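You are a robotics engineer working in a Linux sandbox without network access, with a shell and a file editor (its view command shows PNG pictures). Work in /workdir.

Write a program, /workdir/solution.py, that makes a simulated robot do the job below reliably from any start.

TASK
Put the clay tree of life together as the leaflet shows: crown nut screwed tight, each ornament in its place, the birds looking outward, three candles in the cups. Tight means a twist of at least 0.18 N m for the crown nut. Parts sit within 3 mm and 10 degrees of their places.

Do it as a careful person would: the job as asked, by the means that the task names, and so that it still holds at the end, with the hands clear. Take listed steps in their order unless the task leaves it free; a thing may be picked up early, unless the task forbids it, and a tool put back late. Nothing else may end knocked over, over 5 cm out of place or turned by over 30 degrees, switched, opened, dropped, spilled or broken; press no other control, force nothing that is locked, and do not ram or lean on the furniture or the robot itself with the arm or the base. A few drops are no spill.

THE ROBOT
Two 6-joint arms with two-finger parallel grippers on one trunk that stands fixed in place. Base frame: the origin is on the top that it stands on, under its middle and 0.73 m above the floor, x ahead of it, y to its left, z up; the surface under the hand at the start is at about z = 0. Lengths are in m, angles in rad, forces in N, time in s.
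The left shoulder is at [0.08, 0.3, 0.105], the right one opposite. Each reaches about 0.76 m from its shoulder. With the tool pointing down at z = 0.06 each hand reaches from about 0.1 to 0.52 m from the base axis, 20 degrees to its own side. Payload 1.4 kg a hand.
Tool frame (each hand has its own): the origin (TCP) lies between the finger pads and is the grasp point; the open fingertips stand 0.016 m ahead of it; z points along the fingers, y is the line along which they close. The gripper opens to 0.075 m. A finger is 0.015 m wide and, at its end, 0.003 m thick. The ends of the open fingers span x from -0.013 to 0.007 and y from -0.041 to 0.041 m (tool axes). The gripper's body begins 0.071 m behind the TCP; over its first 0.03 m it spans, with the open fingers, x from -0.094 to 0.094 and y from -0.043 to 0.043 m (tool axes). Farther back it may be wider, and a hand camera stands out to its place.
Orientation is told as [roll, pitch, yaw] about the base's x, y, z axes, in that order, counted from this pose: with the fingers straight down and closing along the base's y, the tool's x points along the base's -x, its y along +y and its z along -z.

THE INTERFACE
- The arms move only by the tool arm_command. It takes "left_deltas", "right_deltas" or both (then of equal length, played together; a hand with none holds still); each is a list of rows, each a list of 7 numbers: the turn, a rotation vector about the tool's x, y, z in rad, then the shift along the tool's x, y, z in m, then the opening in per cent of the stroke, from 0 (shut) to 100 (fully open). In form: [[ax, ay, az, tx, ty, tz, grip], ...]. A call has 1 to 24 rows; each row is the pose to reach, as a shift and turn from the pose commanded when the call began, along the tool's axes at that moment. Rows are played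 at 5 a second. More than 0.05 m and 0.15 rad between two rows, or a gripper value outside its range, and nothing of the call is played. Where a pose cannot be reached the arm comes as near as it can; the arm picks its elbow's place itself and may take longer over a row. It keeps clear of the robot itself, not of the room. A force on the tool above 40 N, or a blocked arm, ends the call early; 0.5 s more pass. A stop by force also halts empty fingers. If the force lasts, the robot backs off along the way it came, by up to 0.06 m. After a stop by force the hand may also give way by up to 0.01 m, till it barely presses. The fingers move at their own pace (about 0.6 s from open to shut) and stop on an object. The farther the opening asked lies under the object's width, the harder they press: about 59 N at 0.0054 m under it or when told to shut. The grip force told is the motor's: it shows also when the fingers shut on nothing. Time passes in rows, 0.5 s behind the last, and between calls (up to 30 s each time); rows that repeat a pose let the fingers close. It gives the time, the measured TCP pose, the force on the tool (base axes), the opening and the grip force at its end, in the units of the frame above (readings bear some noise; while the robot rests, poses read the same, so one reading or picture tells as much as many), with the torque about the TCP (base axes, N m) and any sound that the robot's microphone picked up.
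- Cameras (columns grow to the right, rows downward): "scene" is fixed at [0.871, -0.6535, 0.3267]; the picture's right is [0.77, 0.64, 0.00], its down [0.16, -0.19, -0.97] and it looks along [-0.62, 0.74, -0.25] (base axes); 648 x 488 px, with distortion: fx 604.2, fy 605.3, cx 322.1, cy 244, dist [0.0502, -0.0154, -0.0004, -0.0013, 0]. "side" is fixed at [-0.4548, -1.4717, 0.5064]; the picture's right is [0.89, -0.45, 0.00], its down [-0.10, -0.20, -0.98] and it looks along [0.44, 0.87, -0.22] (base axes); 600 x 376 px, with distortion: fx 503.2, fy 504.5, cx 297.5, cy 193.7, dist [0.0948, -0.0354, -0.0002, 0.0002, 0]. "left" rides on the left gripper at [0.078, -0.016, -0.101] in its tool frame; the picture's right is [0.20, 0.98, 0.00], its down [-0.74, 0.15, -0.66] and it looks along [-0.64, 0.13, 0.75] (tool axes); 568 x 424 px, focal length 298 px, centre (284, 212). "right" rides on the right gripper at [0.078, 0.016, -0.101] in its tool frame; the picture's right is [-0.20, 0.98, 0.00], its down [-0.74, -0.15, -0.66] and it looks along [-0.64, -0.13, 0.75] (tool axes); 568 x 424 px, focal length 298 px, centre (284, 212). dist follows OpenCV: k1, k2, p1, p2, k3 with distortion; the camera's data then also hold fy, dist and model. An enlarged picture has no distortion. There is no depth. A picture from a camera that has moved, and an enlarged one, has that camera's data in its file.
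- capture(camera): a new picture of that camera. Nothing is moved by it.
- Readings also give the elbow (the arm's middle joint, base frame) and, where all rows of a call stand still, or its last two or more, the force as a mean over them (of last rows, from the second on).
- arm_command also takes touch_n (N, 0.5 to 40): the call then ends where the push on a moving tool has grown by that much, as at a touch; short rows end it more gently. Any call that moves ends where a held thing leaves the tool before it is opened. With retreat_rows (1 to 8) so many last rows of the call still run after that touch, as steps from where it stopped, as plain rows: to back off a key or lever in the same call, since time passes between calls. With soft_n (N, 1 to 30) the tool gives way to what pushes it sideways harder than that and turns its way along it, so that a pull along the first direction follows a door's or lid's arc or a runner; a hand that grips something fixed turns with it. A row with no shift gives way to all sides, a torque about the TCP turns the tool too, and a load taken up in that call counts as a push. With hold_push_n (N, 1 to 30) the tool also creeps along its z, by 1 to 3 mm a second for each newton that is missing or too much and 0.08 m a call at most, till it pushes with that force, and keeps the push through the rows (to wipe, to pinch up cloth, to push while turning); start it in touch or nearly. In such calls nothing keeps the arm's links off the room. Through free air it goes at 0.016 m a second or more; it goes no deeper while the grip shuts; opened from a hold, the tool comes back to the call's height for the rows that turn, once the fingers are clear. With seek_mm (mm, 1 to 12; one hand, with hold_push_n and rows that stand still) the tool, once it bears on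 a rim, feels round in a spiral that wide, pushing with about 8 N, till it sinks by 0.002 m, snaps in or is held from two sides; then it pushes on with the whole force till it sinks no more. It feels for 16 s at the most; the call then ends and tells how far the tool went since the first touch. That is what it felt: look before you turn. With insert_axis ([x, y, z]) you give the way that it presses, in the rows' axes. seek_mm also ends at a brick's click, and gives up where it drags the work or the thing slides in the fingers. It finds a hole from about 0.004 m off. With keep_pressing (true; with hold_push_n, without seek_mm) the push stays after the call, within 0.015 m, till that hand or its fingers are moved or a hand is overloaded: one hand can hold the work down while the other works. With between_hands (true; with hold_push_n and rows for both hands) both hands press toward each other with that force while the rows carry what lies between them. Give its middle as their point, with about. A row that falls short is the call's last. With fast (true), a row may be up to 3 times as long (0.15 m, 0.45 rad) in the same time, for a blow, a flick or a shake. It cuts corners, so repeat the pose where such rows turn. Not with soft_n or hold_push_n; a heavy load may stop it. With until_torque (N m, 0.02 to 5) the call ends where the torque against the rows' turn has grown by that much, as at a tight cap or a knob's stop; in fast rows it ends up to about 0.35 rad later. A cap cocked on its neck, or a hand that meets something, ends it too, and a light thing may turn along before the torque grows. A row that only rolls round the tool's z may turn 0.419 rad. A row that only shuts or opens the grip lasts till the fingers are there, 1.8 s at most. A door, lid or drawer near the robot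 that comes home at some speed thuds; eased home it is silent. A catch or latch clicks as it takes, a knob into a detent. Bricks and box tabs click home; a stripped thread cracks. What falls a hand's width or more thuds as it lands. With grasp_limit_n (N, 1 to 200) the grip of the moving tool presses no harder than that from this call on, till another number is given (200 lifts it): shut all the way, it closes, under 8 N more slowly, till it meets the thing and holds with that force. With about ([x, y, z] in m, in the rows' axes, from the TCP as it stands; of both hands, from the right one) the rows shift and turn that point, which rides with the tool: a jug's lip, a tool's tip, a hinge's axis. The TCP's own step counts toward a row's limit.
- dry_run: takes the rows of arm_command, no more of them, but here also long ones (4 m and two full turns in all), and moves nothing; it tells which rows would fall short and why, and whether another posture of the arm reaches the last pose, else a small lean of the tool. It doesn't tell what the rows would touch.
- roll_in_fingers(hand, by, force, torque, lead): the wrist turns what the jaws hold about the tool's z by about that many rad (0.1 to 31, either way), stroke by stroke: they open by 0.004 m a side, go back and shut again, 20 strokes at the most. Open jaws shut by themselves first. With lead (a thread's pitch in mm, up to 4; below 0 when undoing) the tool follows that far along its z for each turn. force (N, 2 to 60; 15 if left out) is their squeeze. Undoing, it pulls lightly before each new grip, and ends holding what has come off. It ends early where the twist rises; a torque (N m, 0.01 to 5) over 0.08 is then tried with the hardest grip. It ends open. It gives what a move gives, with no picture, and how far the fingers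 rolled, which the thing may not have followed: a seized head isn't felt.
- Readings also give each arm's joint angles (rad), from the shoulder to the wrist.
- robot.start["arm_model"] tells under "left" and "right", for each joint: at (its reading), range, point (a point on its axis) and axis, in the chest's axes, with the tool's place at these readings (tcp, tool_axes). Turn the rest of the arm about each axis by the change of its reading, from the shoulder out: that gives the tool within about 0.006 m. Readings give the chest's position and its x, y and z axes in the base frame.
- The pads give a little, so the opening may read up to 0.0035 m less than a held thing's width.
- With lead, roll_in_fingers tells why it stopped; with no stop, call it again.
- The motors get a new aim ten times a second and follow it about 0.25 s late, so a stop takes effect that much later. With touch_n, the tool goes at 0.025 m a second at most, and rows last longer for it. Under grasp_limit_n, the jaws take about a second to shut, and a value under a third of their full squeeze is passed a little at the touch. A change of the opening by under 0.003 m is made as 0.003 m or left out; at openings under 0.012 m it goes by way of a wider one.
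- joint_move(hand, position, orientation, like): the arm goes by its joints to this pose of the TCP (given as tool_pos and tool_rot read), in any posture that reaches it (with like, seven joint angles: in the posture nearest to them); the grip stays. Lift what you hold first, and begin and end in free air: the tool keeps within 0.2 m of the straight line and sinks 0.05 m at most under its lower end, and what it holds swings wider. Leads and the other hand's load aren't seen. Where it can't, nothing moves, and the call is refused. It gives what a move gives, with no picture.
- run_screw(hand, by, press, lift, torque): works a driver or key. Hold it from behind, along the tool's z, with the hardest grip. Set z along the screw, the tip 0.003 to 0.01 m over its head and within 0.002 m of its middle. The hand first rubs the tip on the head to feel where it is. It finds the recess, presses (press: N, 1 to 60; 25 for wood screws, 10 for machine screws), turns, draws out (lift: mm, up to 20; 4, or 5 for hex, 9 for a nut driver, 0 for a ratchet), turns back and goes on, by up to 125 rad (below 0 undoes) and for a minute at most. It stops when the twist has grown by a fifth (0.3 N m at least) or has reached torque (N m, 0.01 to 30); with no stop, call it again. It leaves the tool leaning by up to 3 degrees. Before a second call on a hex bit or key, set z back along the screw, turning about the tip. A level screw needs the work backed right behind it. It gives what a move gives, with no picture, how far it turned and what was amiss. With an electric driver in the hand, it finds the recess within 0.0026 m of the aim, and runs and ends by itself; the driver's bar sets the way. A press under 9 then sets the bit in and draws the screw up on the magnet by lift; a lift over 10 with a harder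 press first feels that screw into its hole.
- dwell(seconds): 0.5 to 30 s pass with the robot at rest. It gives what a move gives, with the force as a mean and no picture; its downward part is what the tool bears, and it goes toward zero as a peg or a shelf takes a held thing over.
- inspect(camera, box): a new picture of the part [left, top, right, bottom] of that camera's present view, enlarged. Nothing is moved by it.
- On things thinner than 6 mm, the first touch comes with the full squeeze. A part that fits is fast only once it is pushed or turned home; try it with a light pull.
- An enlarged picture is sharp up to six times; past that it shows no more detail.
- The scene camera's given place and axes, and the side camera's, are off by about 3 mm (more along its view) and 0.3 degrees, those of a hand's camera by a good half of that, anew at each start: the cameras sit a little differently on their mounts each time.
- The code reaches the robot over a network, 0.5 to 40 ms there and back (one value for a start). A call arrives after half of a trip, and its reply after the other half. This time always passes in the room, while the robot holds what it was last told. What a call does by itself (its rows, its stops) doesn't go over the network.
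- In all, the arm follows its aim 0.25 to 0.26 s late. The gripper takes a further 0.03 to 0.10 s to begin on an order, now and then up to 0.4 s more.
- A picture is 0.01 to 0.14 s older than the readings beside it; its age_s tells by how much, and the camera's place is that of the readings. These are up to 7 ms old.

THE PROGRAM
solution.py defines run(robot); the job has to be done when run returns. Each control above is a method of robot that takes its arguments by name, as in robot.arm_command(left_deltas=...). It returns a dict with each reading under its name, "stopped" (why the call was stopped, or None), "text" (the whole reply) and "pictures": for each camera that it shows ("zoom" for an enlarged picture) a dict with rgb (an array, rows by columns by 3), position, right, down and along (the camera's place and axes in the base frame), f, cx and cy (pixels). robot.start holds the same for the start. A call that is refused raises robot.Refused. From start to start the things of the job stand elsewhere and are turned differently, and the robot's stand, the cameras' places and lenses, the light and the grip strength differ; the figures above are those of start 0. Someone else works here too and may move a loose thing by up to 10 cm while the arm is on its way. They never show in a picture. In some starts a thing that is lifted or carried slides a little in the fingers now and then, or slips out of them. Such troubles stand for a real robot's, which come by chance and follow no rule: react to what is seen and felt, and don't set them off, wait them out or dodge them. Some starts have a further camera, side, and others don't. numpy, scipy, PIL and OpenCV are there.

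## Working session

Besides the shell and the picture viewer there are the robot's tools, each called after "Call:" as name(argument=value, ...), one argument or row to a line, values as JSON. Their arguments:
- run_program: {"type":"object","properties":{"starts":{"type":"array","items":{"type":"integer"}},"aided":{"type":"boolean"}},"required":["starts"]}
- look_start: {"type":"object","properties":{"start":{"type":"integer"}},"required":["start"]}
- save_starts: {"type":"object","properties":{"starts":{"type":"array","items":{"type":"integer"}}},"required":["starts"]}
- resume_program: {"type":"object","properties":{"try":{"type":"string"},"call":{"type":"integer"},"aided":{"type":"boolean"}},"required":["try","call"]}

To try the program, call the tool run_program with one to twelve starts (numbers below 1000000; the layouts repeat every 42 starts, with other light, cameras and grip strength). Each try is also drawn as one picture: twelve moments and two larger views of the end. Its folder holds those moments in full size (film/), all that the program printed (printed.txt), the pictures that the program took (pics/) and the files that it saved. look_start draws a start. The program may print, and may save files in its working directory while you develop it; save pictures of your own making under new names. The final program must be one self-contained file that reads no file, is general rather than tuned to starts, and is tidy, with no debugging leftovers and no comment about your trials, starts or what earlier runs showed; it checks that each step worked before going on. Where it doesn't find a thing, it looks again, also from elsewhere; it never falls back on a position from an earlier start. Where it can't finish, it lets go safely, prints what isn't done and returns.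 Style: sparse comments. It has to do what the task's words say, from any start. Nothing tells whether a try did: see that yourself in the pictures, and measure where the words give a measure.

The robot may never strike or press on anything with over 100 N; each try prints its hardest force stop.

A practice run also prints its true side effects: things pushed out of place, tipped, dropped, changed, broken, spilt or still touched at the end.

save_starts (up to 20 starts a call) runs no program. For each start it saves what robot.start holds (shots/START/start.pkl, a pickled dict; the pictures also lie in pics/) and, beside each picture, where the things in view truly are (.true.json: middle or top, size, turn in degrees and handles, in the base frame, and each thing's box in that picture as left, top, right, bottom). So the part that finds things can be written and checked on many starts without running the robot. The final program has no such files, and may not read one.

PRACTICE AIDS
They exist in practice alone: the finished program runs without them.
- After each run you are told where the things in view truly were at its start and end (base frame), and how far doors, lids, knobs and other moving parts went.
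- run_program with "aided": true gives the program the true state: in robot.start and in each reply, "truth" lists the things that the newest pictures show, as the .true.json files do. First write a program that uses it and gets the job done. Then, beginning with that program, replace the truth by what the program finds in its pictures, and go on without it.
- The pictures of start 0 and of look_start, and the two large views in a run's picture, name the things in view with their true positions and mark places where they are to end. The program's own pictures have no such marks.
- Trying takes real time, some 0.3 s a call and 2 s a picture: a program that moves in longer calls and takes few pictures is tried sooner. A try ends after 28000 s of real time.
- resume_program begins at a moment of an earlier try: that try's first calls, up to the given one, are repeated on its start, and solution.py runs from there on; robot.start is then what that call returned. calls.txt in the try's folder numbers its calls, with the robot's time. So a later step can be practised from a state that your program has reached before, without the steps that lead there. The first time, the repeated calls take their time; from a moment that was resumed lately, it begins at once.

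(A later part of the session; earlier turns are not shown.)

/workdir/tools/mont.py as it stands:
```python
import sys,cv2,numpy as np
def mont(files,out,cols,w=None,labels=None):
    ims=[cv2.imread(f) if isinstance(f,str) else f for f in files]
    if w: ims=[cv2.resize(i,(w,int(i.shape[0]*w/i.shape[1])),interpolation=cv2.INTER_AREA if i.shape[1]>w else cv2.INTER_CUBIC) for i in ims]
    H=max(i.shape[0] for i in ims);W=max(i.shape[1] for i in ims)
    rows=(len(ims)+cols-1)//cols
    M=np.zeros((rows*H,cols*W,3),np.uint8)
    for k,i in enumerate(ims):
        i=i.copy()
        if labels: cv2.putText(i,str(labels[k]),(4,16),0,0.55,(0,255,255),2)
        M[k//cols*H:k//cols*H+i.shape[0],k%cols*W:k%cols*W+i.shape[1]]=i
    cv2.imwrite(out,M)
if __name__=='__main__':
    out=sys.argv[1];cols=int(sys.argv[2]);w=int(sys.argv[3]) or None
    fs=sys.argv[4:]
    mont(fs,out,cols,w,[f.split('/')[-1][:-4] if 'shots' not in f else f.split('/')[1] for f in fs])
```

View /workdir/runs/027_start75/film.png

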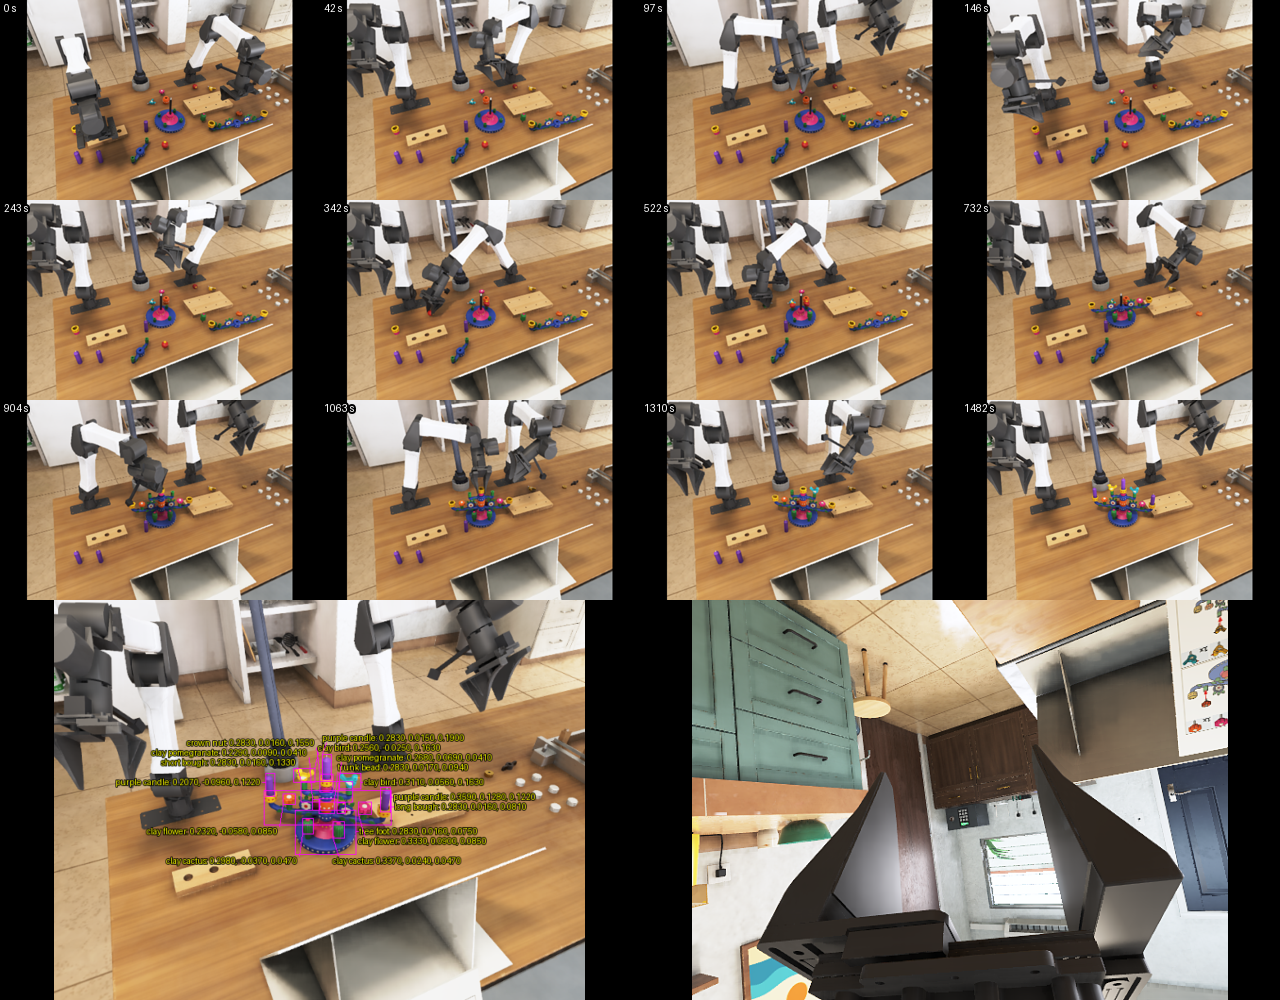

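```bash
cd /workdir; ls runs/027_start75 | grep -v "^d0" | head -70; grep -n "^[A-Z]\|carry\|!!\|searched\|stand" runs/027_start75/log.txt | cut -c1-230
```

```text
calls.txt
film
film.png
log.txt
pics
printed.txt
solution.py
state_0002_begin_foot.pkl
state_0142_fill_foot.pkl
state_0142_stand_foot_foot.pkl
state_0157_stand_foot_foot.pkl
state_0177_fill_front_left_pomegranate.pkl
state_0206_fill_front_right_pomegranate.pkl
state_0230_fill_front_right_pomegranate.pkl
state_0262_fill_back_left_cactus.pkl
state_0291_fill_back_right_cactus.pkl
state_0316_fill_back_right_cactus.pkl
state_0330_recover_back_right_cactus.pkl
state_0354_fill_back_right_cactus.pkl
state_0358_recover_back_right_cactus.pkl
state_0373_fill_back_right_cactus.pkl
state_0396_fill_back_right_cactus.pkl
state_0424_fill_long_bough.pkl
state_0454_fill_pink_flower.pkl
state_0485_fill_orange_flower.pkl
state_0506_fill_orange_flower.pkl
state_0534_fill_bead.pkl
state_0565_fill_short_bough.pkl
state_0593_fill_crown_nut.pkl
state_0621_screw_crown_nut.pkl
state_0810_fill_teal_bird.pkl
state_0840_straighten_teal_bird.pkl
state_0850_straighten_teal_bird.pkl
state_0864_fill_yellow_bird.pkl
state_0873_recover_yellow_bird.pkl
state_0880_fill_yellow_bird.pkl
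state_0906_straighten_yellow_bird.pkl
state_0916_fill_top_candle.pkl
state_0943_fill_left_candle.pkl
state_0974_fill_right_candle.pkl
state_1002_review_foot.pkl
state_1011_end.pkl
1:BEGIN foot [call 2 t 0 real 3]
91:   searched: missing [] unsure [] [call 142 t 205 real 210]
95:STAND_FOOT foot [call 142 t 205 real 216]
96:  stand [329.5  30.8   0. ] -1 -> [288.   0.  -0.] -105
97:FILL foot [call 142 t 205 real 216]
98:  carry foot [329.5  30.8  74.5] tilt 0 left cost 0.71 w 9.000000000000002 in part 20 on table 20 -> foot [288.   0.  -0.] [call 142 t 205 real 216]
109:STAND_FOOT foot [call 157 t 234 real 250]
125:FILL front left pomegranate [call 177 t 285 real 295]
126:  carry pomegranate [464.2 -57.8  22. ] tilt 0 left cost 1.18 w 28.0 in part 40 on table 40 -> front left pomegranate [254.7  48.5  21.6] [call 177 t 285 real 295]
153:FILL front right pomegranate [call 206 t 316 real 338]
154:  carry pomegranate [140.9 284.   13.1] tilt 68 left cost 5.21 w 32.0 in part 56 on table 33 -> free spot [ 173.6 -238.2    4.9] [call 206 t 316 real 342]
167:   searched: missing [] unsure [] [call 230 t 356 real 385]
168:FILL front right pomegranate [call 230 t 356 real 385]
169:  carry pomegranate [ 181.3 -221.3   13.1] tilt 68 right cost 1.67 w 28.0 in part 50 on table 18 -> front right pomegranate [236.  -21.1  21.6] [call 230 t 356 real 385]
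200:FILL back left cactus [call 262 t 391 real 427]
201:  carry cactus [397.7 172.   27.1] tilt 0 left cost 1.2 w 24.5 in part 10 on table 10 -> back left cactus [333.9  27.2  21.6] [call 262 t 391 real 427]
228:FILL back right cactus [call 291 t 425 real 469]
229:  carry cactus [445.2 203.5  20.8] tilt 128 left cost 8.89 w 26.000000000000004 in part 99 on table 30 -> free spot [183.1 226.3  15. ] [call 291 t 425 real 475]
242:   searched: missing [] unsure [] [call 316 t 470 real 522]
243:FILL back right cactus [call 316 t 470 real 522]
244:  carry cactus [166.7 199.4  12.8] tilt 91 left cost 6.0 w 26.000000000000004 in part 106 on table 15 -> free spot [166.7 -60.8  13.3] [call 316 t 470 real 527]
250:  !! TROUBLE Trouble the cactus does not show in the fingers ['fill', 'carry', 'take', 'look_at_load', 'fit_load'] [call 330 t 495 real 547]
251:RECOVER back right cactus [call 330 t 495 real 547]
259:  !! TROUBLE Trouble the cactus does not show in the fingers ['lay_aside', 'set_down', 'look_at_load', 'fit_load'] [call 343 t 520 real 584]
265:   searched: missing [] unsure [] [call 354 t 534 real 598]
266:FILL back right cactus [call 354 t 534 real 598]
267:  carry cactus [ 151.6 -129.6   12.7] tilt 91 right cost 3.53 w 24.5 in part 60 on table 32 -> back right cactus [316.5 -42.2  21.6] [call 354 t 534 real 598]
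269:  !! TROUBLE Trouble the cactus is not where it was ['carry', 'take', '__enter__', 'hand_at', 'locate'] [call 358 t 546 real 607]
270:RECOVER back right cactus [call 358 t 546 real 607]
278:   searched: missing [] unsure [] [call 373 t 564 real 626]
279:FILL back right cactus [call 373 t 564 real 626]
280:  carry cactus [ 154.  -207.3   12.8] tilt 91 left cost 6.39 w 26.000000000000004 in part 120 on table 30 -> free spot [416.  116.1  13.3] [call 373 t 564 real 632]
293:   searched: missing [] unsure [] [call 396 t 602 real 665]
294:FILL back right cactus [call 396 t 602 real 665]
295:  carry cactus [422.5  91.8  12.8] tilt 91 right cost 3.05 w 24.5 in part 60 on table 31 -> back right cactus [316.5 -42.2  21.6] [call 396 t 602 real 666]
322:FILL long bough [call 424 t 640 real 711]
323:  carry long bough [476.6 306.9  31.4] tilt 0 left cost 2.27 w 7.0 in part 30 on table 30 -> long bough [286.4   3.3  50.5] [call 424 t 640 real 711]
351:FILL pink flower [call 454 t 681 real 769]
352:  carry pink flower [126.4  79.3  17.7] tilt 0 right cost 0.89 w 29.500000000000004 in part 20 on table 20 -> pink flower [310.1  90.1  69. ] [call 454 t 681 real 769]
383:FILL orange flower [call 485 t 715 real 814]
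384:  carry orange flower [422.8 370.8  17.7] tilt 180 left cost 20.72 w 28.0 in part 135 on table 45 -> free spot [463.3 289.1  28.3] [call 485 t 715 real 828]
401:   searched: missing [] unsure [] [call 506 t 754 real 864]
402:FILL orange flower [call 506 t 754 real 864]
403:  carry orange flower [465.7 288.2  10.7] tilt 59 left cost 1.85 w 29.500000000000004 in part 30 on table 29 -> orange flower [262.4 -83.6  69. ] [call 506 t 754 real 864]
430:FILL bead [call 534 t 789 real 909]
431:  carry bead [196.4  72.7  18. ] tilt 0 left cost 1.11 w 34.0 in part 20 on table 20 -> bead [285.9   5.2  76.3] [call 534 t 789 real 909]
463:FILL short bough [call 565 t 826 real 956]
464:  carry short bough [ 448.  -161.6   20.8] tilt 0 right cost 1.61 w 33.2 in part 20 on table 20 -> short bough [285.9   5.2 112.2] [call 565 t 826 real 957]
492:FILL crown nut [call 593 t 861 real 1008]
493:  carry crown nut [ 223.3 -389.8   17. ] tilt 0 right cost 1.02 w 30.0 in part 20 on table 20 -> crown nut [284.4   3.9 144. ] [call 593 t 861 real 1008]
520:SCREW crown nut [call 621 t 896 real 1051]
764:FILL teal bird [call 810 t 1213 real 1881]
765:  carry teal bird [167.5  -2.    7.2] tilt 90 right cost 3.65 w 8.6 in part 83 on table 10 -> teal bird [313.2  56.1 138.7] [call 810 t 1213 real 1881]
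796:STRAIGHTEN teal bird [call 840 t 1248 real 1933]
805:STRAIGHTEN teal bird [call 850 t 1268 real 1968]
814:FILL yellow bird [call 864 t 1288 real 1992]
815:  carry yellow bird [186.9 362.4   7.2] tilt 90 left cost 3.42 w 8.6 in part 90 on table 0 -> yellow bird [254.9 -30.  138.7] [call 864 t 1288 real 1993]
818:   !! STOP 871 stopped in row 3 (left hand): the force on the tool passed its limit at 58 N (the readings are from after the stop); the commanded pose is now the measured one
819:  !! TROUBLE Trouble the arm was stopped ['carry', 'take', '__enter__', 'hand_at', 'follow_up'] [call 871 t 1298 real 2001]
820:RECOVER yellow bird [call 873 t 1300 real 2003]
824:FILL yellow bird [call 880 t 1310 real 2014]
825:  carry yellow bird [185.2 361.2   4.2] tilt 91 left cost 5.62 w 8.6 in part 90 on table 2 -> yellow bird [254.9 -30.  138.7] [call 880 t 1310 real 2015]
852:STRAIGHTEN yellow bird [call 906 t 1345 real 2059]
861:FILL top candle [call 916 t 1360 real 2078]
862:  carry candle [339.4 -95.   34. ] tilt 0 right cost 0.92 w 18.000000000000004 in part 30 on table 30 -> top candle [284.   16.3 156.4] [call 916 t 1360 real 2079]
889:FILL left candle [call 943 t 1387 real 2115]
890:  carry candle [ 390.2 -392.4   34. ] tilt 0 right cost 2.47 w 18.000000000000004 in part 60 on table 60 -> left candle [360.5 127.2  88.5] [call 943 t 1387 real 2115]
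921:FILL right candle [call 974 t 1424 real 2160]
922:  carry candle [ 418.2 -317.    34. ] tilt 0 right cost 1.02 w 18.000000000000004 in part 20 on table 20 -> right candle [207.3 -96.8  88.5] [call 974 t 1424 real 2161]
949:REVIEW foot [call 1002 t 1457 real 2201]
```

```bash
cd /workdir && sed -n '228,296p;383,403p' runs/027_start75/log.txt | cut -c1-200
```

```text
FILL back right cactus [call 291 t 425 real 469]
  carry cactus [445.2 203.5  20.8] tilt 128 left cost 8.89 w 26.000000000000004 in part 99 on table 30 -> free spot [183.1 226.3  15. ] [call 291 t 425 real 475]
       locate cactus 1 0.79 deg [0.2 0.4 0.2] mm [1.2 0.6 0.6] d116 c294
       locate cactus 2 0.67 deg [ 0.3  0.2 -0.1] mm [-0.8 -1.4 -0.3] d117 c297
    pinch 26.0 -> 22.7 23.0
    bear 60.0 off [ 2.9 -3.3 -1.3] tilt 0.1 F [0.6, 0.7, -2.7] w 22.7
       fit_load cactus 1 0.5 deg [-5.6  1.5  6.7] mm [3.2 0.7 1.3] d118 c302
    set_down [call 302 t 448 real 496]
       fit_load cactus 1 0.63 deg [-0.1  0.3  1.6] mm [-0.4  0.7  0.7] d119 c304
    bear 7.0 off [-0.3  0.5  1. ] tilt 0.1 F [-1.1, 0.4, -1.1] w 22.7
    bear -3.0 off [-1.5 -0.9 -0.4] tilt 0.1 F [0.0, 0.3, 1.1] w 22.7
    search [call 309 t 460 real 511]
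      120 rec1 cactus 0.84 [165.5 200.   12.6] tilt 91 low -0.2
      121 rec2 cactus 0.87 [166.7 199.4  12.5] tilt 91 low -0.3
   searched: missing [] unsure [] [call 316 t 470 real 522]
FILL back right cactus [call 316 t 470 real 522]
  carry cactus [166.7 199.4  12.8] tilt 91 left cost 6.0 w 26.000000000000004 in part 106 on table 15 -> free spot [166.7 -60.8  13.3] [call 316 t 470 real 527]
       locate cactus 1 0.82 deg [ 0.5 -0.3 -0.1] mm [-1.2 -2.6 -1.4] d122 c320
       locate cactus 2 0.42 deg [-1.1  0.6 -0.9] mm [-4.   1.2 -0.8] d123 c324
    pinch 26.0 -> 23.9 24.7
    bear 25.0 off [ 4.1 -3.3 -1. ] tilt 0.4 F [-1.3, 0.2, -1.2] w 23.9
       fit_load cactus 1 0.31 deg [ 1.1 -0.6 -0.4] mm [0.5 0.1 1.1] d124 c330
  !! TROUBLE Trouble the cactus does not show in the fingers ['fill', 'carry', 'take', 'look_at_load', 'fit_load'] [call 330 t 495 real 547]
RECOVER back right cactus [call 330 t 495 real 547]
    find_foot [call 335 t 504 real 558]
      disc 0.88 [288.   0.   0.]
      disc 0.86 [288.   0.   0.]
       spot_foot foot 1 0.66 deg [ 0.3 -0.3  0. ] mm [-0.2 -0.4 -0.2] d125 c340
    lay_aside [call 340 t 510 real 569]
    set_down [call 340 t 510 real 569]
       fit_load cactus 1 0.29 deg [ 0.9  0.1 -2. ] mm [ 0.5 -0.1  0.8] d126 c343
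  !! TROUBLE Trouble the cactus does not show in the fingers ['lay_aside', 'set_down', 'look_at_load', 'fit_load'] [call 343 t 520 real 584]
    bear 7.0 off [ 0.9 -1.1  0.1] tilt 0.1 F [0.2, 1.1, -0.3] w 23.9
    bear -3.0 off [-0.9 -0.9  1.2] tilt 0.1 F [-0.1, 0.6, 0.4] w 23.9
    search [call 348 t 527 real 590]
      127 rec1 cactus 0.89 [ 152.4 -128.3   12.7] tilt 92 low -0.1
      128 rec2 cactus 0.90 [ 151.6 -129.6   10. ] tilt 91 low -2.8
   searched: missing [] unsure [] [call 354 t 534 real 598]
FILL back right cactus [call 354 t 534 real 598]
  carry cactus [ 151.6 -129.6   12.7] tilt 91 right cost 3.53 w 24.5 in part 60 on table 32 -> back right cactus [316.5 -42.2  21.6] [call 354 t 534 real 598]
       locate cactus 1 0.0 deg [0. 0. 0.] mm [0. 0. 0.] d129 c358
  !! TROUBLE Trouble the cactus is not where it was ['carry', 'take', '__enter__', 'hand_at', 'locate'] [call 358 t 546 real 607]
RECOVER back right cactus [call 358 t 546 real 607]
    find_foot [call 362 t 553 real 614]
      disc 0.83 [288.   0.   0.]
      disc 0.84 [288.   0.   0.]
       spot_foot foot 1 0.65 deg [0.1 0.1 0.1] mm [ 0.  -0.   0.4] d130 c367
    search [call 367 t 559 real 620]
      131 rec1 cactus 0.89 [ 154.3 -208.    12.5] tilt 92 low -0.6
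      132 rec2 cactus 0.89 [ 154.  -207.3   12.3] tilt 92 low -0.8
   searched: missing [] unsure [] [call 373 t 564 real 626]
FILL back right cactus [call 373 t 564 real 626]
  carry cactus [ 154.  -207.3   12.8] tilt 91 left cost 6.39 w 26.000000000000004 in part 120 on table 30 -> free spot [416.  116.1  13.3] [call 373 t 564 real 632]
       locate cactus 1 0.65 deg [ 1.  -0.  -0.3] mm [-0.9 -1.2 -1.3] d133 c375
       locate cactus 2 0.71 deg [ 0.3 -0.  -0. ] mm [ 0.1 -1.7 -0.9] d134 c378
    pinch 26.0 -> 24.7 24.7
    bear 25.0 off [ 0.  -0.7 -3.6] tilt 0.4 F [-0.1, -0.2, -1.6] w 24.5
       fit_load cactus 1 0.53 deg [-0.2  0.3 -6.5] mm [-0.2 -0.5  0.7] d135 c382
    set_down [call 382 t 583 real 645]
       fit_load cactus 1 0.53 deg [ 0.8  0.3 -1.4] mm [ 0.   0.5 -0.1] d136 c384
    bear 7.0 off [ 0.1  0.5 -1. ] tilt 0.1 F [-1.3, -0.1, -0.3] w 24.5
    bear -3.0 off [-3.1 -0.6  1.8] tilt 0.1 F [-1.3, 2.4, 5.4] w 24.5
    search [call 390 t 596 real 659]
      137 rec1 cactus 0.87 [422.8  92.   12.6] tilt 91 low -0.2
      138 rec2 cactus 0.88 [422.5  91.8  11.7] tilt 92 low -1.3
   searched: missing [] unsure [] [call 396 t 602 real 665]
FILL back right cactus [call 396 t 602 real 665]
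  carry cactus [422.5  91.8  12.8] tilt 91 right cost 3.05 w 24.5 in part 60 on table 31 -> back right cactus [316.5 -42.2  21.6] [call 396 t 602 real 666]
       locate cactus 1 0.83 deg [-0.7 -0.2  0.1] mm [-1.3  0.9 -0.1] d139 c399
FILL orange flower [call 485 t 715 real 814]
  carry orange flower [422.8 370.8  17.7] tilt 180 left cost 20.72 w 28.0 in part 135 on table 45 -> free spot [463.3 289.1  28.3] [call 485 t 715 real 828]
       locate orange flower 1 0.48 deg [ 0.2 -0.1 -0. ] mm [-1.9 -0.1 -1.4] d174 c488
       locate orange flower 2 0.62 deg [-0.1  0.5  0. ] mm [ 1.5 -2.1 -0.9] d175 c490
    pinch 28.0 -> 29.5 24.0
    bear 25.0 off [1.5 0.4 0.4] tilt 0.3 F [1.1, 0.4, -1.0] w 29.5
       fit_load orange flower 1 0.37 deg [1.7 2.2 0. ] mm [ 2.8 -0.5 -1. ] d176 c494
    set_down [call 494 t 740 real 847]
       fit_load orange flower 1 0.47 deg [ 2.4 -1.5  1.8] mm [-0.2  1.3  1.3] d177 c496
    bear 7.0 off [ 0.  -0.4 -0.9] tilt 0.4 F [-1.5, -0.8, 1.0] w 29.5
    bear -3.0 off [ 0.2 -0.9  1.9] tilt 0.1 F [-0.2, 0.3, 1.3] w 29.5
    search [call 500 t 749 real 857]
      178 rec1 orange flower 0.55 [464.6 289.3  10.6] tilt 56 low -0.7
      179 rec1 orange flower 0.73 [465.2 288.9  11. ] tilt 58 low -0.0
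      180 rec1 orange flower 0.24 [464.6 275.8  10.6] tilt 58 low -0.2
      181 rec2 orange flower 0.75 [465.9 288.1  12.1] tilt 58 low 1.3
      182 rec2 orange flower 0.78 [465.7 288.2  12.3] tilt 58 low 1.5
      183 rec2 orange flower 0.57 [465.7 288.1  12.3] tilt 58 low 1.4
   searched: missing [] unsure [] [call 506 t 754 real 864]
FILL orange flower [call 506 t 754 real 864]
  carry orange flower [465.7 288.2  10.7] tilt 59 left cost 1.85 w 29.500000000000004 in part 30 on table 29 -> orange flower [262.4 -83.6  69. ] [call 506 t 754 real 864]
```

```bash
cd /workdir && sed -n '690,862p' runs/027_start75/log.txt | cut -c1-200 | grep -v "anchored\|follow_crown"; sed -n '866,876p' runs/027_start75/calls.txt | cut -c1-400
```

```text
       thread_left crown nut 2 0.72 deg [1.8 0.4 0. ] mm [ 0.2 -0.2 -0.3] d315 c768
    thread left 0.43 [call 768 t 1171 real 1719]
    pinch 30.0 -> 29.0 50.7
    dots 0.12 -11.2 tree -105.0 [282.8   7.8]
    swivel -12 off [-1.4  0.8  5.1] F [0.5, -2.6, 6.5] T [0.08, -0.26, 0.04] z 162.8
    dots 0.111 13.7 tree -104.9 [282.4   7.5]
    swivel -24 off [-1.2  1.   4.8] F [0.4, -4.1, 7.4] T [0.07, -0.06, 0.04] z 162.5
    dots 0.083 2.2 tree -104.7 [281.9   6.7]
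    swivel -35 off [-0.5  0.8  4.8] F [-0.3, -4.6, 6.4] T [0.01, -0.15, 0.02] z 162.5
    dots 0.068 -8.8 tree -105.1 [282.    6.2]
    swivel -47 off [0.  0.9 4.7] F [-1.9, -5.4, 7.4] T [0.05, -0.05, 0.03] z 162.4
    dots 0.088 16.1 tree -105.4 [282.4   6.8]
    swivel -59 off [0.6 0.5 4.5] F [-2.2, -3.3, 6.9] T [-0.11, -0.08, 0.07] z 162.2
    dots 0.102 5.2 tree -105.2 [283.2   7.5]
    swivel -71 off [0.9 0.4 4.1] F [-1.7, -3.9, 7.9] T [-0.09, 0.14, 0.05] z 161.8
    dots 0.109 -6.2 tree -105.3 [283.6   7.2]
    swivel -83 off [3.1 0.9 4.3] F [-1.2, -3.3, 3.2] T [-0.01, 0.01, 0.03] z 162.0
    dots 0.105 16.5 tree -104.0 [285.4   8.1]
    swivel -95 off [3.4 0.6 4.6] F [-1.7, -3.0, 4.9] T [-0.03, 0.1, 0.08] z 162.3
    dots 0.104 5.4 tree -104.1 [285.8   7.5]
    swivel -106 off [3.7 0.3 4.6] F [-1.3, -2.0, 3.9] T [-0.04, 0.1, 0.08] z 162.3
    dots 0.106 -6.7 tree -103.7 [286.5   7.8]
    swivel -118 off [3.6 0.1 5. ] F [-1.0, -2.9, 1.9] T [0.11, -0.08, 0.14] z 162.7
    dots 0.106 18.0 tree -103.9 [286.    7.7]
    swivel -130 off [ 4.  -0.5  4.9] F [0.2, -1.7, 3.3] T [-0.02, 0.16, 0.3] z 162.6
    dots 0.096 8.3 tree -104.5 [286.3   7.2]
       thread_left crown nut 2 0.74 deg [1.8 0.4 0. ] mm [ 0.1 -0.2 -0.2] d331 c798
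    thread left 0.21 [call 798 t 1201 real 1838]
    pinch 30.0 -> 28.8 51.4
    dots 0.14 3.3 tree -104.3 [284.3   9.5]
    swivel -12 off [-2.7  1.7  5.4] F [-1.1, -4.8, 7.6] T [0.04, -0.25, 0.23] z 162.9
    dots 0.135 -4.1 tree -106.1 [282.7   9.8]
    swivel -24 off [-1.4  3.1  5.5] F [-1.1, -1.0, 4.1] T [0.06, -0.3, 0.31] z 163.0
    dots 0.13 -7.4 tree -113.1 [283.7  10.8]
    swivel -35 off [-1.   5.3  5.6] F [0.2, 0.0, 3.4] T [-0.04, -0.15, 0.39] z 163.1
    dots 0.119 -7.9 tree -123.9 [284.   13.1]
FILL teal bird [call 810 t 1213 real 1881]
  carry teal bird [167.5  -2.    7.2] tilt 90 right cost 3.65 w 8.6 in part 83 on table 10 -> teal bird [313.2  56.1 138.7] [call 810 t 1213 real 1881]
       locate teal bird 1 0.72 deg [2.1 1.1 0.4] mm [ 0.5 -1.9 -0.8] d337 c813
       locate teal bird 2 0.58 deg [-0.2 -0.7 -0.3] mm [0.8 0.1 0.5] d338 c816
    pinch 8.6 -> 8.8 26.0
    bear 25.0 off [ 0.1 -0.1 -3.3] tilt 0.3 F [0.3, 0.2, -0.8] w 8.8
       fit_load teal bird 1 0.6 deg [-1.4 -1.2 -0.9] mm [0.1 0.1 1.6] d339 c820
    insert [call 820 t 1229 real 1896]
    post 2 [-50.9 267.8  65. ] own [-104.1  -71.   -10. ] [call 822 t 1238 real 1909]
       follow_host short bough 2 0.75 deg [-0. -0.  0.] mm [-1.2  0.5  0.4]  c824
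       fit_load teal bird 2 0.63 deg [0.1 0.9 0.6] mm [-0.3  0.6 -2.2] d340 c824
    bear 18.5 off [-0.4  0.7  0.6] tilt 0.4 F [-1.1, -0.5, 0.1] w 8.8
       fit_load teal bird 2 0.59 deg [-0.1 -0.4 -0.1] mm [ 2.3 -1.1  0.5] d342 c827
    bear 18.5 off [ 1.  -1.8 -0.9] tilt 0.3 F [0.3, 0.5, -0.7] w 8.8
       fit_load teal bird 2 0.59 deg [ 0.1  0.5 -1.1] mm [ 0.2 -0.1 -0.1] d344 c830
    bear 17.0 off [-0.2  0.1  0.5] tilt 0.1 F [0.0, 1.6, -1.0] w 8.8
    descend [call 832 t 1243 real 1920]
    bear 10.0 off [ 0.1 -0.6  2. ] tilt 0.2 F [0.1, 0.6, 0.6] w 8.8
       fit_load teal bird 2 0.55 deg [ 0.6 -0.4 -1.6] mm [-0.6  0.1  1. ] d346 c835
    bear -1.0 off [ 0.5 -0.9  1.3] tilt 0.2 F [-0.6, -1.3, 1.0] w 8.8
       follow_host short bough 2 0.76 deg [-0.2  0.1  0.1] mm [-1.4  0.7  2.3]  c840
       sits teal bird 2 0.72 deg [0.3 0.1 1.6] mm [ 0.4 -0.1  0.6] d348 c840
STRAIGHTEN teal bird [call 840 t 1248 real 1933]
    stroke left w 14.0 tilt 45 by 75
       locate teal bird 1 0.78 deg [-1.  -0.9  0.3] mm [-1.1  0.1  0.4] d350 c843
       locate teal bird 2 0.67 deg [0.3 0.4 0.2] mm [-0.3  0.1 -0.1] d351 c845
    pinch 14.0 -> 13.7 14.8
    swivel 75 off [0.9 0.7 0.5] F [0.2, 2.0, 1.0] T [-0.01, 0.03, 0.01] z 174.0
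       follow_host short bough 1 0.79 deg [-0.   0.   0.2] mm [-1.4  1.3  0.4]  c850
       sits teal bird 1 0.58 deg [ 1.1 -0.5  3. ] mm [ 0.4 -0.3 -0.1] d352 c850
STRAIGHTEN teal bird [call 850 t 1268 real 1968]
    stroke right w 14.0 tilt 45 by 40
       locate teal bird 1 0.63 deg [-0.1 -0.3 -0.1] mm [0.5 1.4 1.9] d353 c853
       locate teal bird 2 0.57 deg [ 0.   0.1 -0.2] mm [-0.2 -1.2  0.1] d354 c856
    pinch 14.0 -> 13.7 12.8
    swivel 40 off [0.2 0.3 0. ] F [-0.7, 0.6, 0.9] T [-0.01, 0.07, -0.01] z 175.2
       follow_host short bough 1 0.68 deg [-0.  -0.   0.2] mm [-0.4  2.1  0.7]  c864
       sits teal bird 1 0.62 deg [ 0.7 -0.3 -0.9] mm [0.1 0.  0.7] d355 c864
FILL yellow bird [call 864 t 1288 real 1992]
  carry yellow bird [186.9 362.4   7.2] tilt 90 left cost 3.42 w 8.6 in part 90 on table 0 -> yellow bird [254.9 -30.  138.7] [call 864 t 1288 real 1993]
       locate yellow bird 1 0.74 deg [ 0.1 -0.7  0.3] mm [0.1 0.9 0.4] d356 c867
       locate yellow bird 2 0.65 deg [-1.3  1.6 -0.3] mm [-1.9 -2.2 -3.4] d357 c870
   !! STOP 871 stopped in row 3 (left hand): the force on the tool passed its limit at 58 N (the readings are from after the stop); the commanded pose is now the measured one
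  !! TROUBLE Trouble the arm was stopped ['carry', 'take', '__enter__', 'hand_at', 'follow_up'] [call 871 t 1298 real 2001]
RECOVER yellow bird [call 873 t 1300 real 2003]
    find_foot [call 877 t 1306 real 2006]
      disc 0.65 [280.  16.   0.]
       spot_foot foot 1 0.73 deg [-0.2 -0.3  0.1] mm [-0.1 -0.1 -0.5] d358 c880
FILL yellow bird [call 880 t 1310 real 2014]
  carry yellow bird [185.2 361.2   4.2] tilt 91 left cost 5.62 w 8.6 in part 90 on table 2 -> yellow bird [254.9 -30.  138.7] [call 880 t 1310 real 2015]
       locate yellow bird 1 0.74 deg [ 1.2 -1.6 -0.3] mm [2.1 1.3 3.3] d359 c882
       locate yellow bird 2 0.72 deg [0.  0.6 0.2] mm [ 0.3 -0.7  0.4] d360 c885
    pinch 8.6 -> 8.8 24.2
    bear 25.0 off [-0.3 -0.3 -0.6] tilt 0.3 F [0.1, -0.2, -0.7] w 8.8
       fit_load yellow bird 1 0.64 deg [ 0.9  0.1 -1.2] mm [-1.   0.1  0.9] d361 c889
    insert [call 889 t 1325 real 2026]
    post 2 [  12.5 -206.4   31.5] own [-121.4   -4.5    4.2] [call 891 t 1336 real 2041]
       follow_host short bough 2 0.65 deg [-0.  -0.   0.3] mm [-2.2  3.5  0. ]  c893
       fit_load yellow bird 2 0.56 deg [-0.2 -0.3  0.5] mm [-0.3  1.5  0. ] d362 c893
    bear 18.5 off [-0.  -0.5  0.5] tilt 0.2 F [0.6, -0.3, -0.5] w 8.8
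       fit_load yellow bird 2 0.44 deg [ 0.1 -0.1  0.7] mm [-0.1  0.7 -0.5] d364 c896
    bear 17.0 off [0.1 0.  0.7] tilt 0.5 F [0.4, -0.6, 1.1] w 8.8
    descend [call 898 t 1340 real 2047]
    bear 10.0 off [ 0.5 -0.1 -1.3] tilt 0.2 F [-0.1, -1.0, 1.3] w 8.8
       fit_load yellow bird 2 0.45 deg [-0.6 -1.3  1.3] mm [-1.3  0.5 -0.1] d366 c901
    bear -1.0 off [ 0.  -0.6  2.2] tilt 0.7 F [0.4, 0.2, -0.7] w 8.8
       follow_host short bough 2 0.67 deg [-0.   0.   0.1] mm [-0.2  0.3  0.3]  c906
       sits yellow bird 2 0.52 deg [-0.1  0.1 -1.5] mm [-0.3 -0.3  0.2] d368 c906
STRAIGHTEN yellow bird [call 906 t 1345 real 2059]
    stroke right w 14.0 tilt 30 by -14
       locate yellow bird 1 0.79 deg [-0.2 -0.3  0.1] mm [ 1.6 -1.2  1.2] d370 c909
       locate yellow bird 2 0.71 deg [-0.1  0.8 -0.5] mm [-1.1  0.5 -0.2] d371 c911
    pinch 14.0 -> 13.7 9.9
    swivel -13 off [-0.1 -0.7 -0.9] F [0.3, 0.4, 0.4] T [-0.04, -0.02, 0.05] z 174.9
       follow_host short bough 1 0.7 deg [ 0.   0.  -0.2] mm [ 2.6 -0.9  0.4]  c916
       sits yellow bird 1 0.72 deg [-0.6  0.1  0.9] mm [-0.7 -0.1  0.8] d372 c916
FILL top candle [call 916 t 1360 real 2078]
  carry candle [339.4 -95.   34. ] tilt 0 right cost 0.92 w 18.000000000000004 in part 30 on table 30 -> top candle [284.   16.3 156.4] [call 916 t 1360 real 2079]
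866 1294.6 s arm_command
867 1294.6 s inspect
868 1295.6 s arm_command
869 1297.2 s arm_command
870 1297.2 s inspect
871 1298.2 s arm_command
872 1298.9 s arm_command
873 1300.5 s arm_command
874 1303.4 s arm_command
875 1304.2 s joint_move
876 1305.3 s arm_command
```

```bash
cd /workdir && grep -h "RESULT\|HITS" tmp/b_c/*.txt | cut -c1-250 | paste - - | sort -t' ' -k1 | cut -c1-300
```

```text
HITS 0 []	RESULT 1 OK [] True
HITS 0 []	RESULT 10 OK [] True
HITS 0 []	RESULT 11 OK [] True
HITS 0 []	RESULT 12 OK [] True
HITS 0 []	RESULT 13 OK [] True
HITS 0 []	RESULT 14 OK [] True
HITS 0 []	RESULT 15 OK [] True
HITS 0 []	RESULT 16 OK [] True
HITS 0 []	RESULT 17 OK [] True
HITS 0 []	RESULT 18 OK [] True
HITS 0 []	RESULT 19 OK [] True
HITS 0 []	RESULT 2 OK [] True
HITS 0 []	RESULT 20 OK [] True
HITS 0 []	RESULT 21 OK [] True
HITS 0 []	RESULT 3 OK [] True
HITS 0 []	RESULT 4 OK [] True
HITS 0 []	RESULT 5 OK [] True
HITS 0 []	RESULT 6 OK [] True
HITS 0 []	RESULT 7 OK [] True
HITS 0 []	RESULT 8 FAIL ['right candle'] True
HITS 0 []	RESULT 9 OK [] True
HITS 8 [(940.2, 'right', 'candle', -0.0022, 50, [271.0, -93.0, 55.0], [263.0, -88.0, 34.0]), (988.8, 'right', 'candle', -0.0022, 51, [270.0, -89.0, 59.0], [263.0, -88.0, 34.0]), (1016.6, 'right', 'candle', -0.0022, 50, [271.0, -93.0, 55.0], [263.0, -	RESULT 0 FAIL ['right candle'] True
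```

```bash
cd /workdir && cat tools/show.py; python tools/show.py 27 'd0(356|357|359|360|122|123|124|126|176)' 3 520; grep -n "TROUBLE\|carry candle\|FILL right" tmp/b_c/0.log tmp/b_c/8.log | cut -c1-220 | tail -50
```

```text
"""show.py run pattern cols width -> tmp/m1.png"""
import sys,glob,cv2,re,os
sys.path.insert(0,'/workdir/tools')
from mont import mont
d=sorted(glob.glob(f'/workdir/runs/{int(sys.argv[1]):03d}_*'))[0] if sys.argv[1].isdigit() else sys.argv[1]
fs=[f for f in sorted(glob.glob(d+'/**/d*.jpg',recursive=True)) if re.search(sys.argv[2],os.path.basename(f))]
mont([cv2.imread(f) for f in fs],'/workdir/tmp/m1.png',int(sys.argv[3]),int(sys.argv[4]),[os.path.basename(f)[1:-4] for f in fs]); print(len(fs))
9
tmp/b_c/0.log:849:  carry candle [265.4 -95.8  34. ] tilt 0 right cost 7.13 w 18.000000000000004 in part 40 on table 40 -> right candle [ 240.4 -106.    88.5] [call 772 t 979 real 122]
tmp/b_c/0.log:852:  !! TROUBLE Trouble the fingers did not close as they should ['fill', 'carry', 'take', 'pinch', 'pinch'] [call 778 t 989 real 122]
tmp/b_c/0.log:859:FILL right candle [call 789 t 1007 real 127]
tmp/b_c/0.log:860:  carry candle [265.8 -95.7  33.8] tilt 0 right cost 10.08 w 18.000000000000004 in part 40 on table 40 -> right candle [ 240.4 -106.    88.5] [call 789 t 1007 real 143]
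tmp/b_c/0.log:863:  !! TROUBLE Trouble the fingers did not close as they should ['fill', 'carry', 'take', 'pinch', 'pinch'] [call 795 t 1017 real 143]
tmp/b_c/0.log:869:FILL right candle [call 804 t 1033 real 148]
tmp/b_c/0.log:870:  carry candle [265.8 -95.7  34.1] tilt 0 right cost 5.44 w 18.000000000000004 in part 40 on table 40 -> right candle [ 240.4 -106.    88.5] [call 804 t 1033 real 152]
tmp/b_c/0.log:873:  !! TROUBLE Trouble the fingers did not close as they should ['fill', 'carry', 'take', 'pinch', 'pinch'] [call 810 t 1043 real 152]
tmp/b_c/0.log:879:FILL right candle [call 819 t 1059 real 157]
tmp/b_c/0.log:880:  carry candle [265.8 -95.7  34. ] tilt 0 right cost 6.84 w 18.000000000000004 in part 40 on table 40 -> right candle [ 240.4 -106.    88.5] [call 819 t 1059 real 173]
tmp/b_c/0.log:883:  !! TROUBLE Trouble the fingers did not close as they should ['fill', 'carry', 'take', 'pinch', 'pinch'] [call 825 t 1069 real 173]
tmp/b_c/0.log:889:FILL right candle [call 834 t 1084 real 178]
tmp/b_c/0.log:890:  carry candle [265.8 -95.7  34. ] tilt 0 right cost 6.67 w 18.000000000000004 in part 40 on table 40 -> right candle [ 240.4 -106.    88.5] [call 834 t 1084 real 194]
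tmp/b_c/0.log:893:  !! TROUBLE Trouble the fingers did not close as they should ['fill', 'carry', 'take', 'pinch', 'pinch'] [call 840 t 1094 real 194]
tmp/b_c/0.log:899:FILL right candle [call 849 t 1110 real 199]
tmp/b_c/0.log:900:  carry candle [265.8 -95.7  34.2] tilt 0 right cost 6.5 w 18.000000000000004 in part 40 on table 40 -> right candle [ 240.4 -106.    88.5] [call 849 t 1110 real 204]
tmp/b_c/0.log:903:  !! TROUBLE Trouble the fingers did not close as they should ['fill', 'carry', 'take', 'pinch', 'pinch'] [call 855 t 1120 real 204]
tmp/b_c/0.log:910:FILL right candle [call 866 t 1138 real 209]
tmp/b_c/0.log:911:  carry candle [265.8 -95.7  34.1] tilt 0 right cost 6.59 w 18.000000000000004 in part 40 on table 40 -> right candle [ 240.4 -106.    88.5] [call 866 t 1138 real 227]
tmp/b_c/0.log:915:  !! TROUBLE Trouble the fingers did not close as they should ['fill', 'carry', 'take', 'pinch', 'pinch'] [call 872 t 1147 real 227]
tmp/b_c/8.log:147:  !! TROUBLE NoWay no free way for the arm ['insert', 'post', '<genexpr>', 'visit', 'travel'] [call 181 t 258 real 37]
tmp/b_c/8.log:148:  !! TROUBLE NoWay no free way for the arm ['insert', 'post', '<genexpr>', 'visit', 'travel'] [call 181 t 258 real 39]
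tmp/b_c/8.log:720:  carry candle [346.2 -77.   34. ] tilt 0 right cost 1.0 w 18.000000000000004 in part 30 on table 30 -> top candle [263.8  -0.1 156.2] [call 640 t 825 real 88]
tmp/b_c/8.log:748:  carry candle [367.8  49.8  34. ] tilt 0 left cost 0.91 w 18.000000000000004 in part 20 on table 20 -> left candle [293.1 131.7  88.5] [call 664 t 851 real 91]
tmp/b_c/8.log:775:FILL right candle [call 688 t 877 real 93]
tmp/b_c/8.log:776:  !! TROUBLE NoWay the candle cannot be reached ['<module>', 'run', 'work', 'fill'] [call 688 t 877 real 93]
tmp/b_c/8.log:786:FILL right candle [call 703 t 900 real 99]
tmp/b_c/8.log:787:  !! TROUBLE NoWay the candle cannot be reached ['<module>', 'run', 'work', 'fill'] [call 703 t 900 real 100]
tmp/b_c/8.log:797:FILL right candle [call 718 t 923 real 105]
tmp/b_c/8.log:798:  !! TROUBLE NoWay the candle cannot be reached ['<module>', 'run', 'work', 'fill'] [call 718 t 923 real 106]
tmp/b_c/8.log:808:FILL right candle [call 735 t 947 real 112]
tmp/b_c/8.log:809:  !! TROUBLE NoWay the candle cannot be reached ['<module>', 'run', 'work', 'fill'] [call 735 t 947 real 113]
tmp/b_c/8.log:818:FILL right candle [call 749 t 970 real 118]
tmp/b_c/8.log:819:  !! TROUBLE NoWay the candle cannot be reached ['<module>', 'run', 'work', 'fill'] [call 749 t 970 real 119]
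tmp/b_c/8.log:829:FILL right candle [call 764 t 991 real 124]
tmp/b_c/8.log:830:  !! TROUBLE NoWay the candle cannot be reached ['<module>', 'run', 'work', 'fill'] [call 764 t 991 real 125]
tmp/b_c/8.log:840:FILL right candle [call 779 t 1012 real 130]
tmp/b_c/8.log:841:  !! TROUBLE NoWay the candle cannot be reached ['<module>', 'run', 'work', 'fill'] [call 779 t 1012 real 131]
tmp/b_c/8.log:851:FILL right candle [call 794 t 1033 real 137]
tmp/b_c/8.log:852:  !! TROUBLE NoWay the candle cannot be reached ['<module>', 'run', 'work', 'fill'] [call 794 t 1033 real 137]
tmp/b_c/8.log:862:FILL right candle [call 809 t 1054 real 143]
tmp/b_c/8.log:863:  !! TROUBLE NoWay the candle cannot be reached ['<module>', 'run', 'work', 'fill'] [call 809 t 1054 real 144]
tmp/b_c/8.log:872:FILL right candle [call 824 t 1076 real 149]
tmp/b_c/8.log:873:  !! TROUBLE NoWay the candle cannot be reached ['<module>', 'run', 'work', 'fill'] [call 824 t 1076 real 150]
tmp/b_c/8.log:883:FILL right candle [call 839 t 1096 real 155]
tmp/b_c/8.log:884:  !! TROUBLE NoWay the candle cannot be reached ['<module>', 'run', 'work', 'fill'] [call 839 t 1096 real 156]
tmp/b_c/8.log:893:FILL right candle [call 852 t 1114 real 161]
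tmp/b_c/8.log:894:  !! TROUBLE NoWay the candle cannot be reached ['<module>', 'run', 'work', 'fill'] [call 852 t 1114 real 161]
tmp/b_c/8.log:904:FILL right candle [call 867 t 1134 real 167]
tmp/b_c/8.log:905:  !! TROUBLE NoWay the candle cannot be reached ['<module>', 'run', 'work', 'fill'] [call 867 t 1134 real 167]
```

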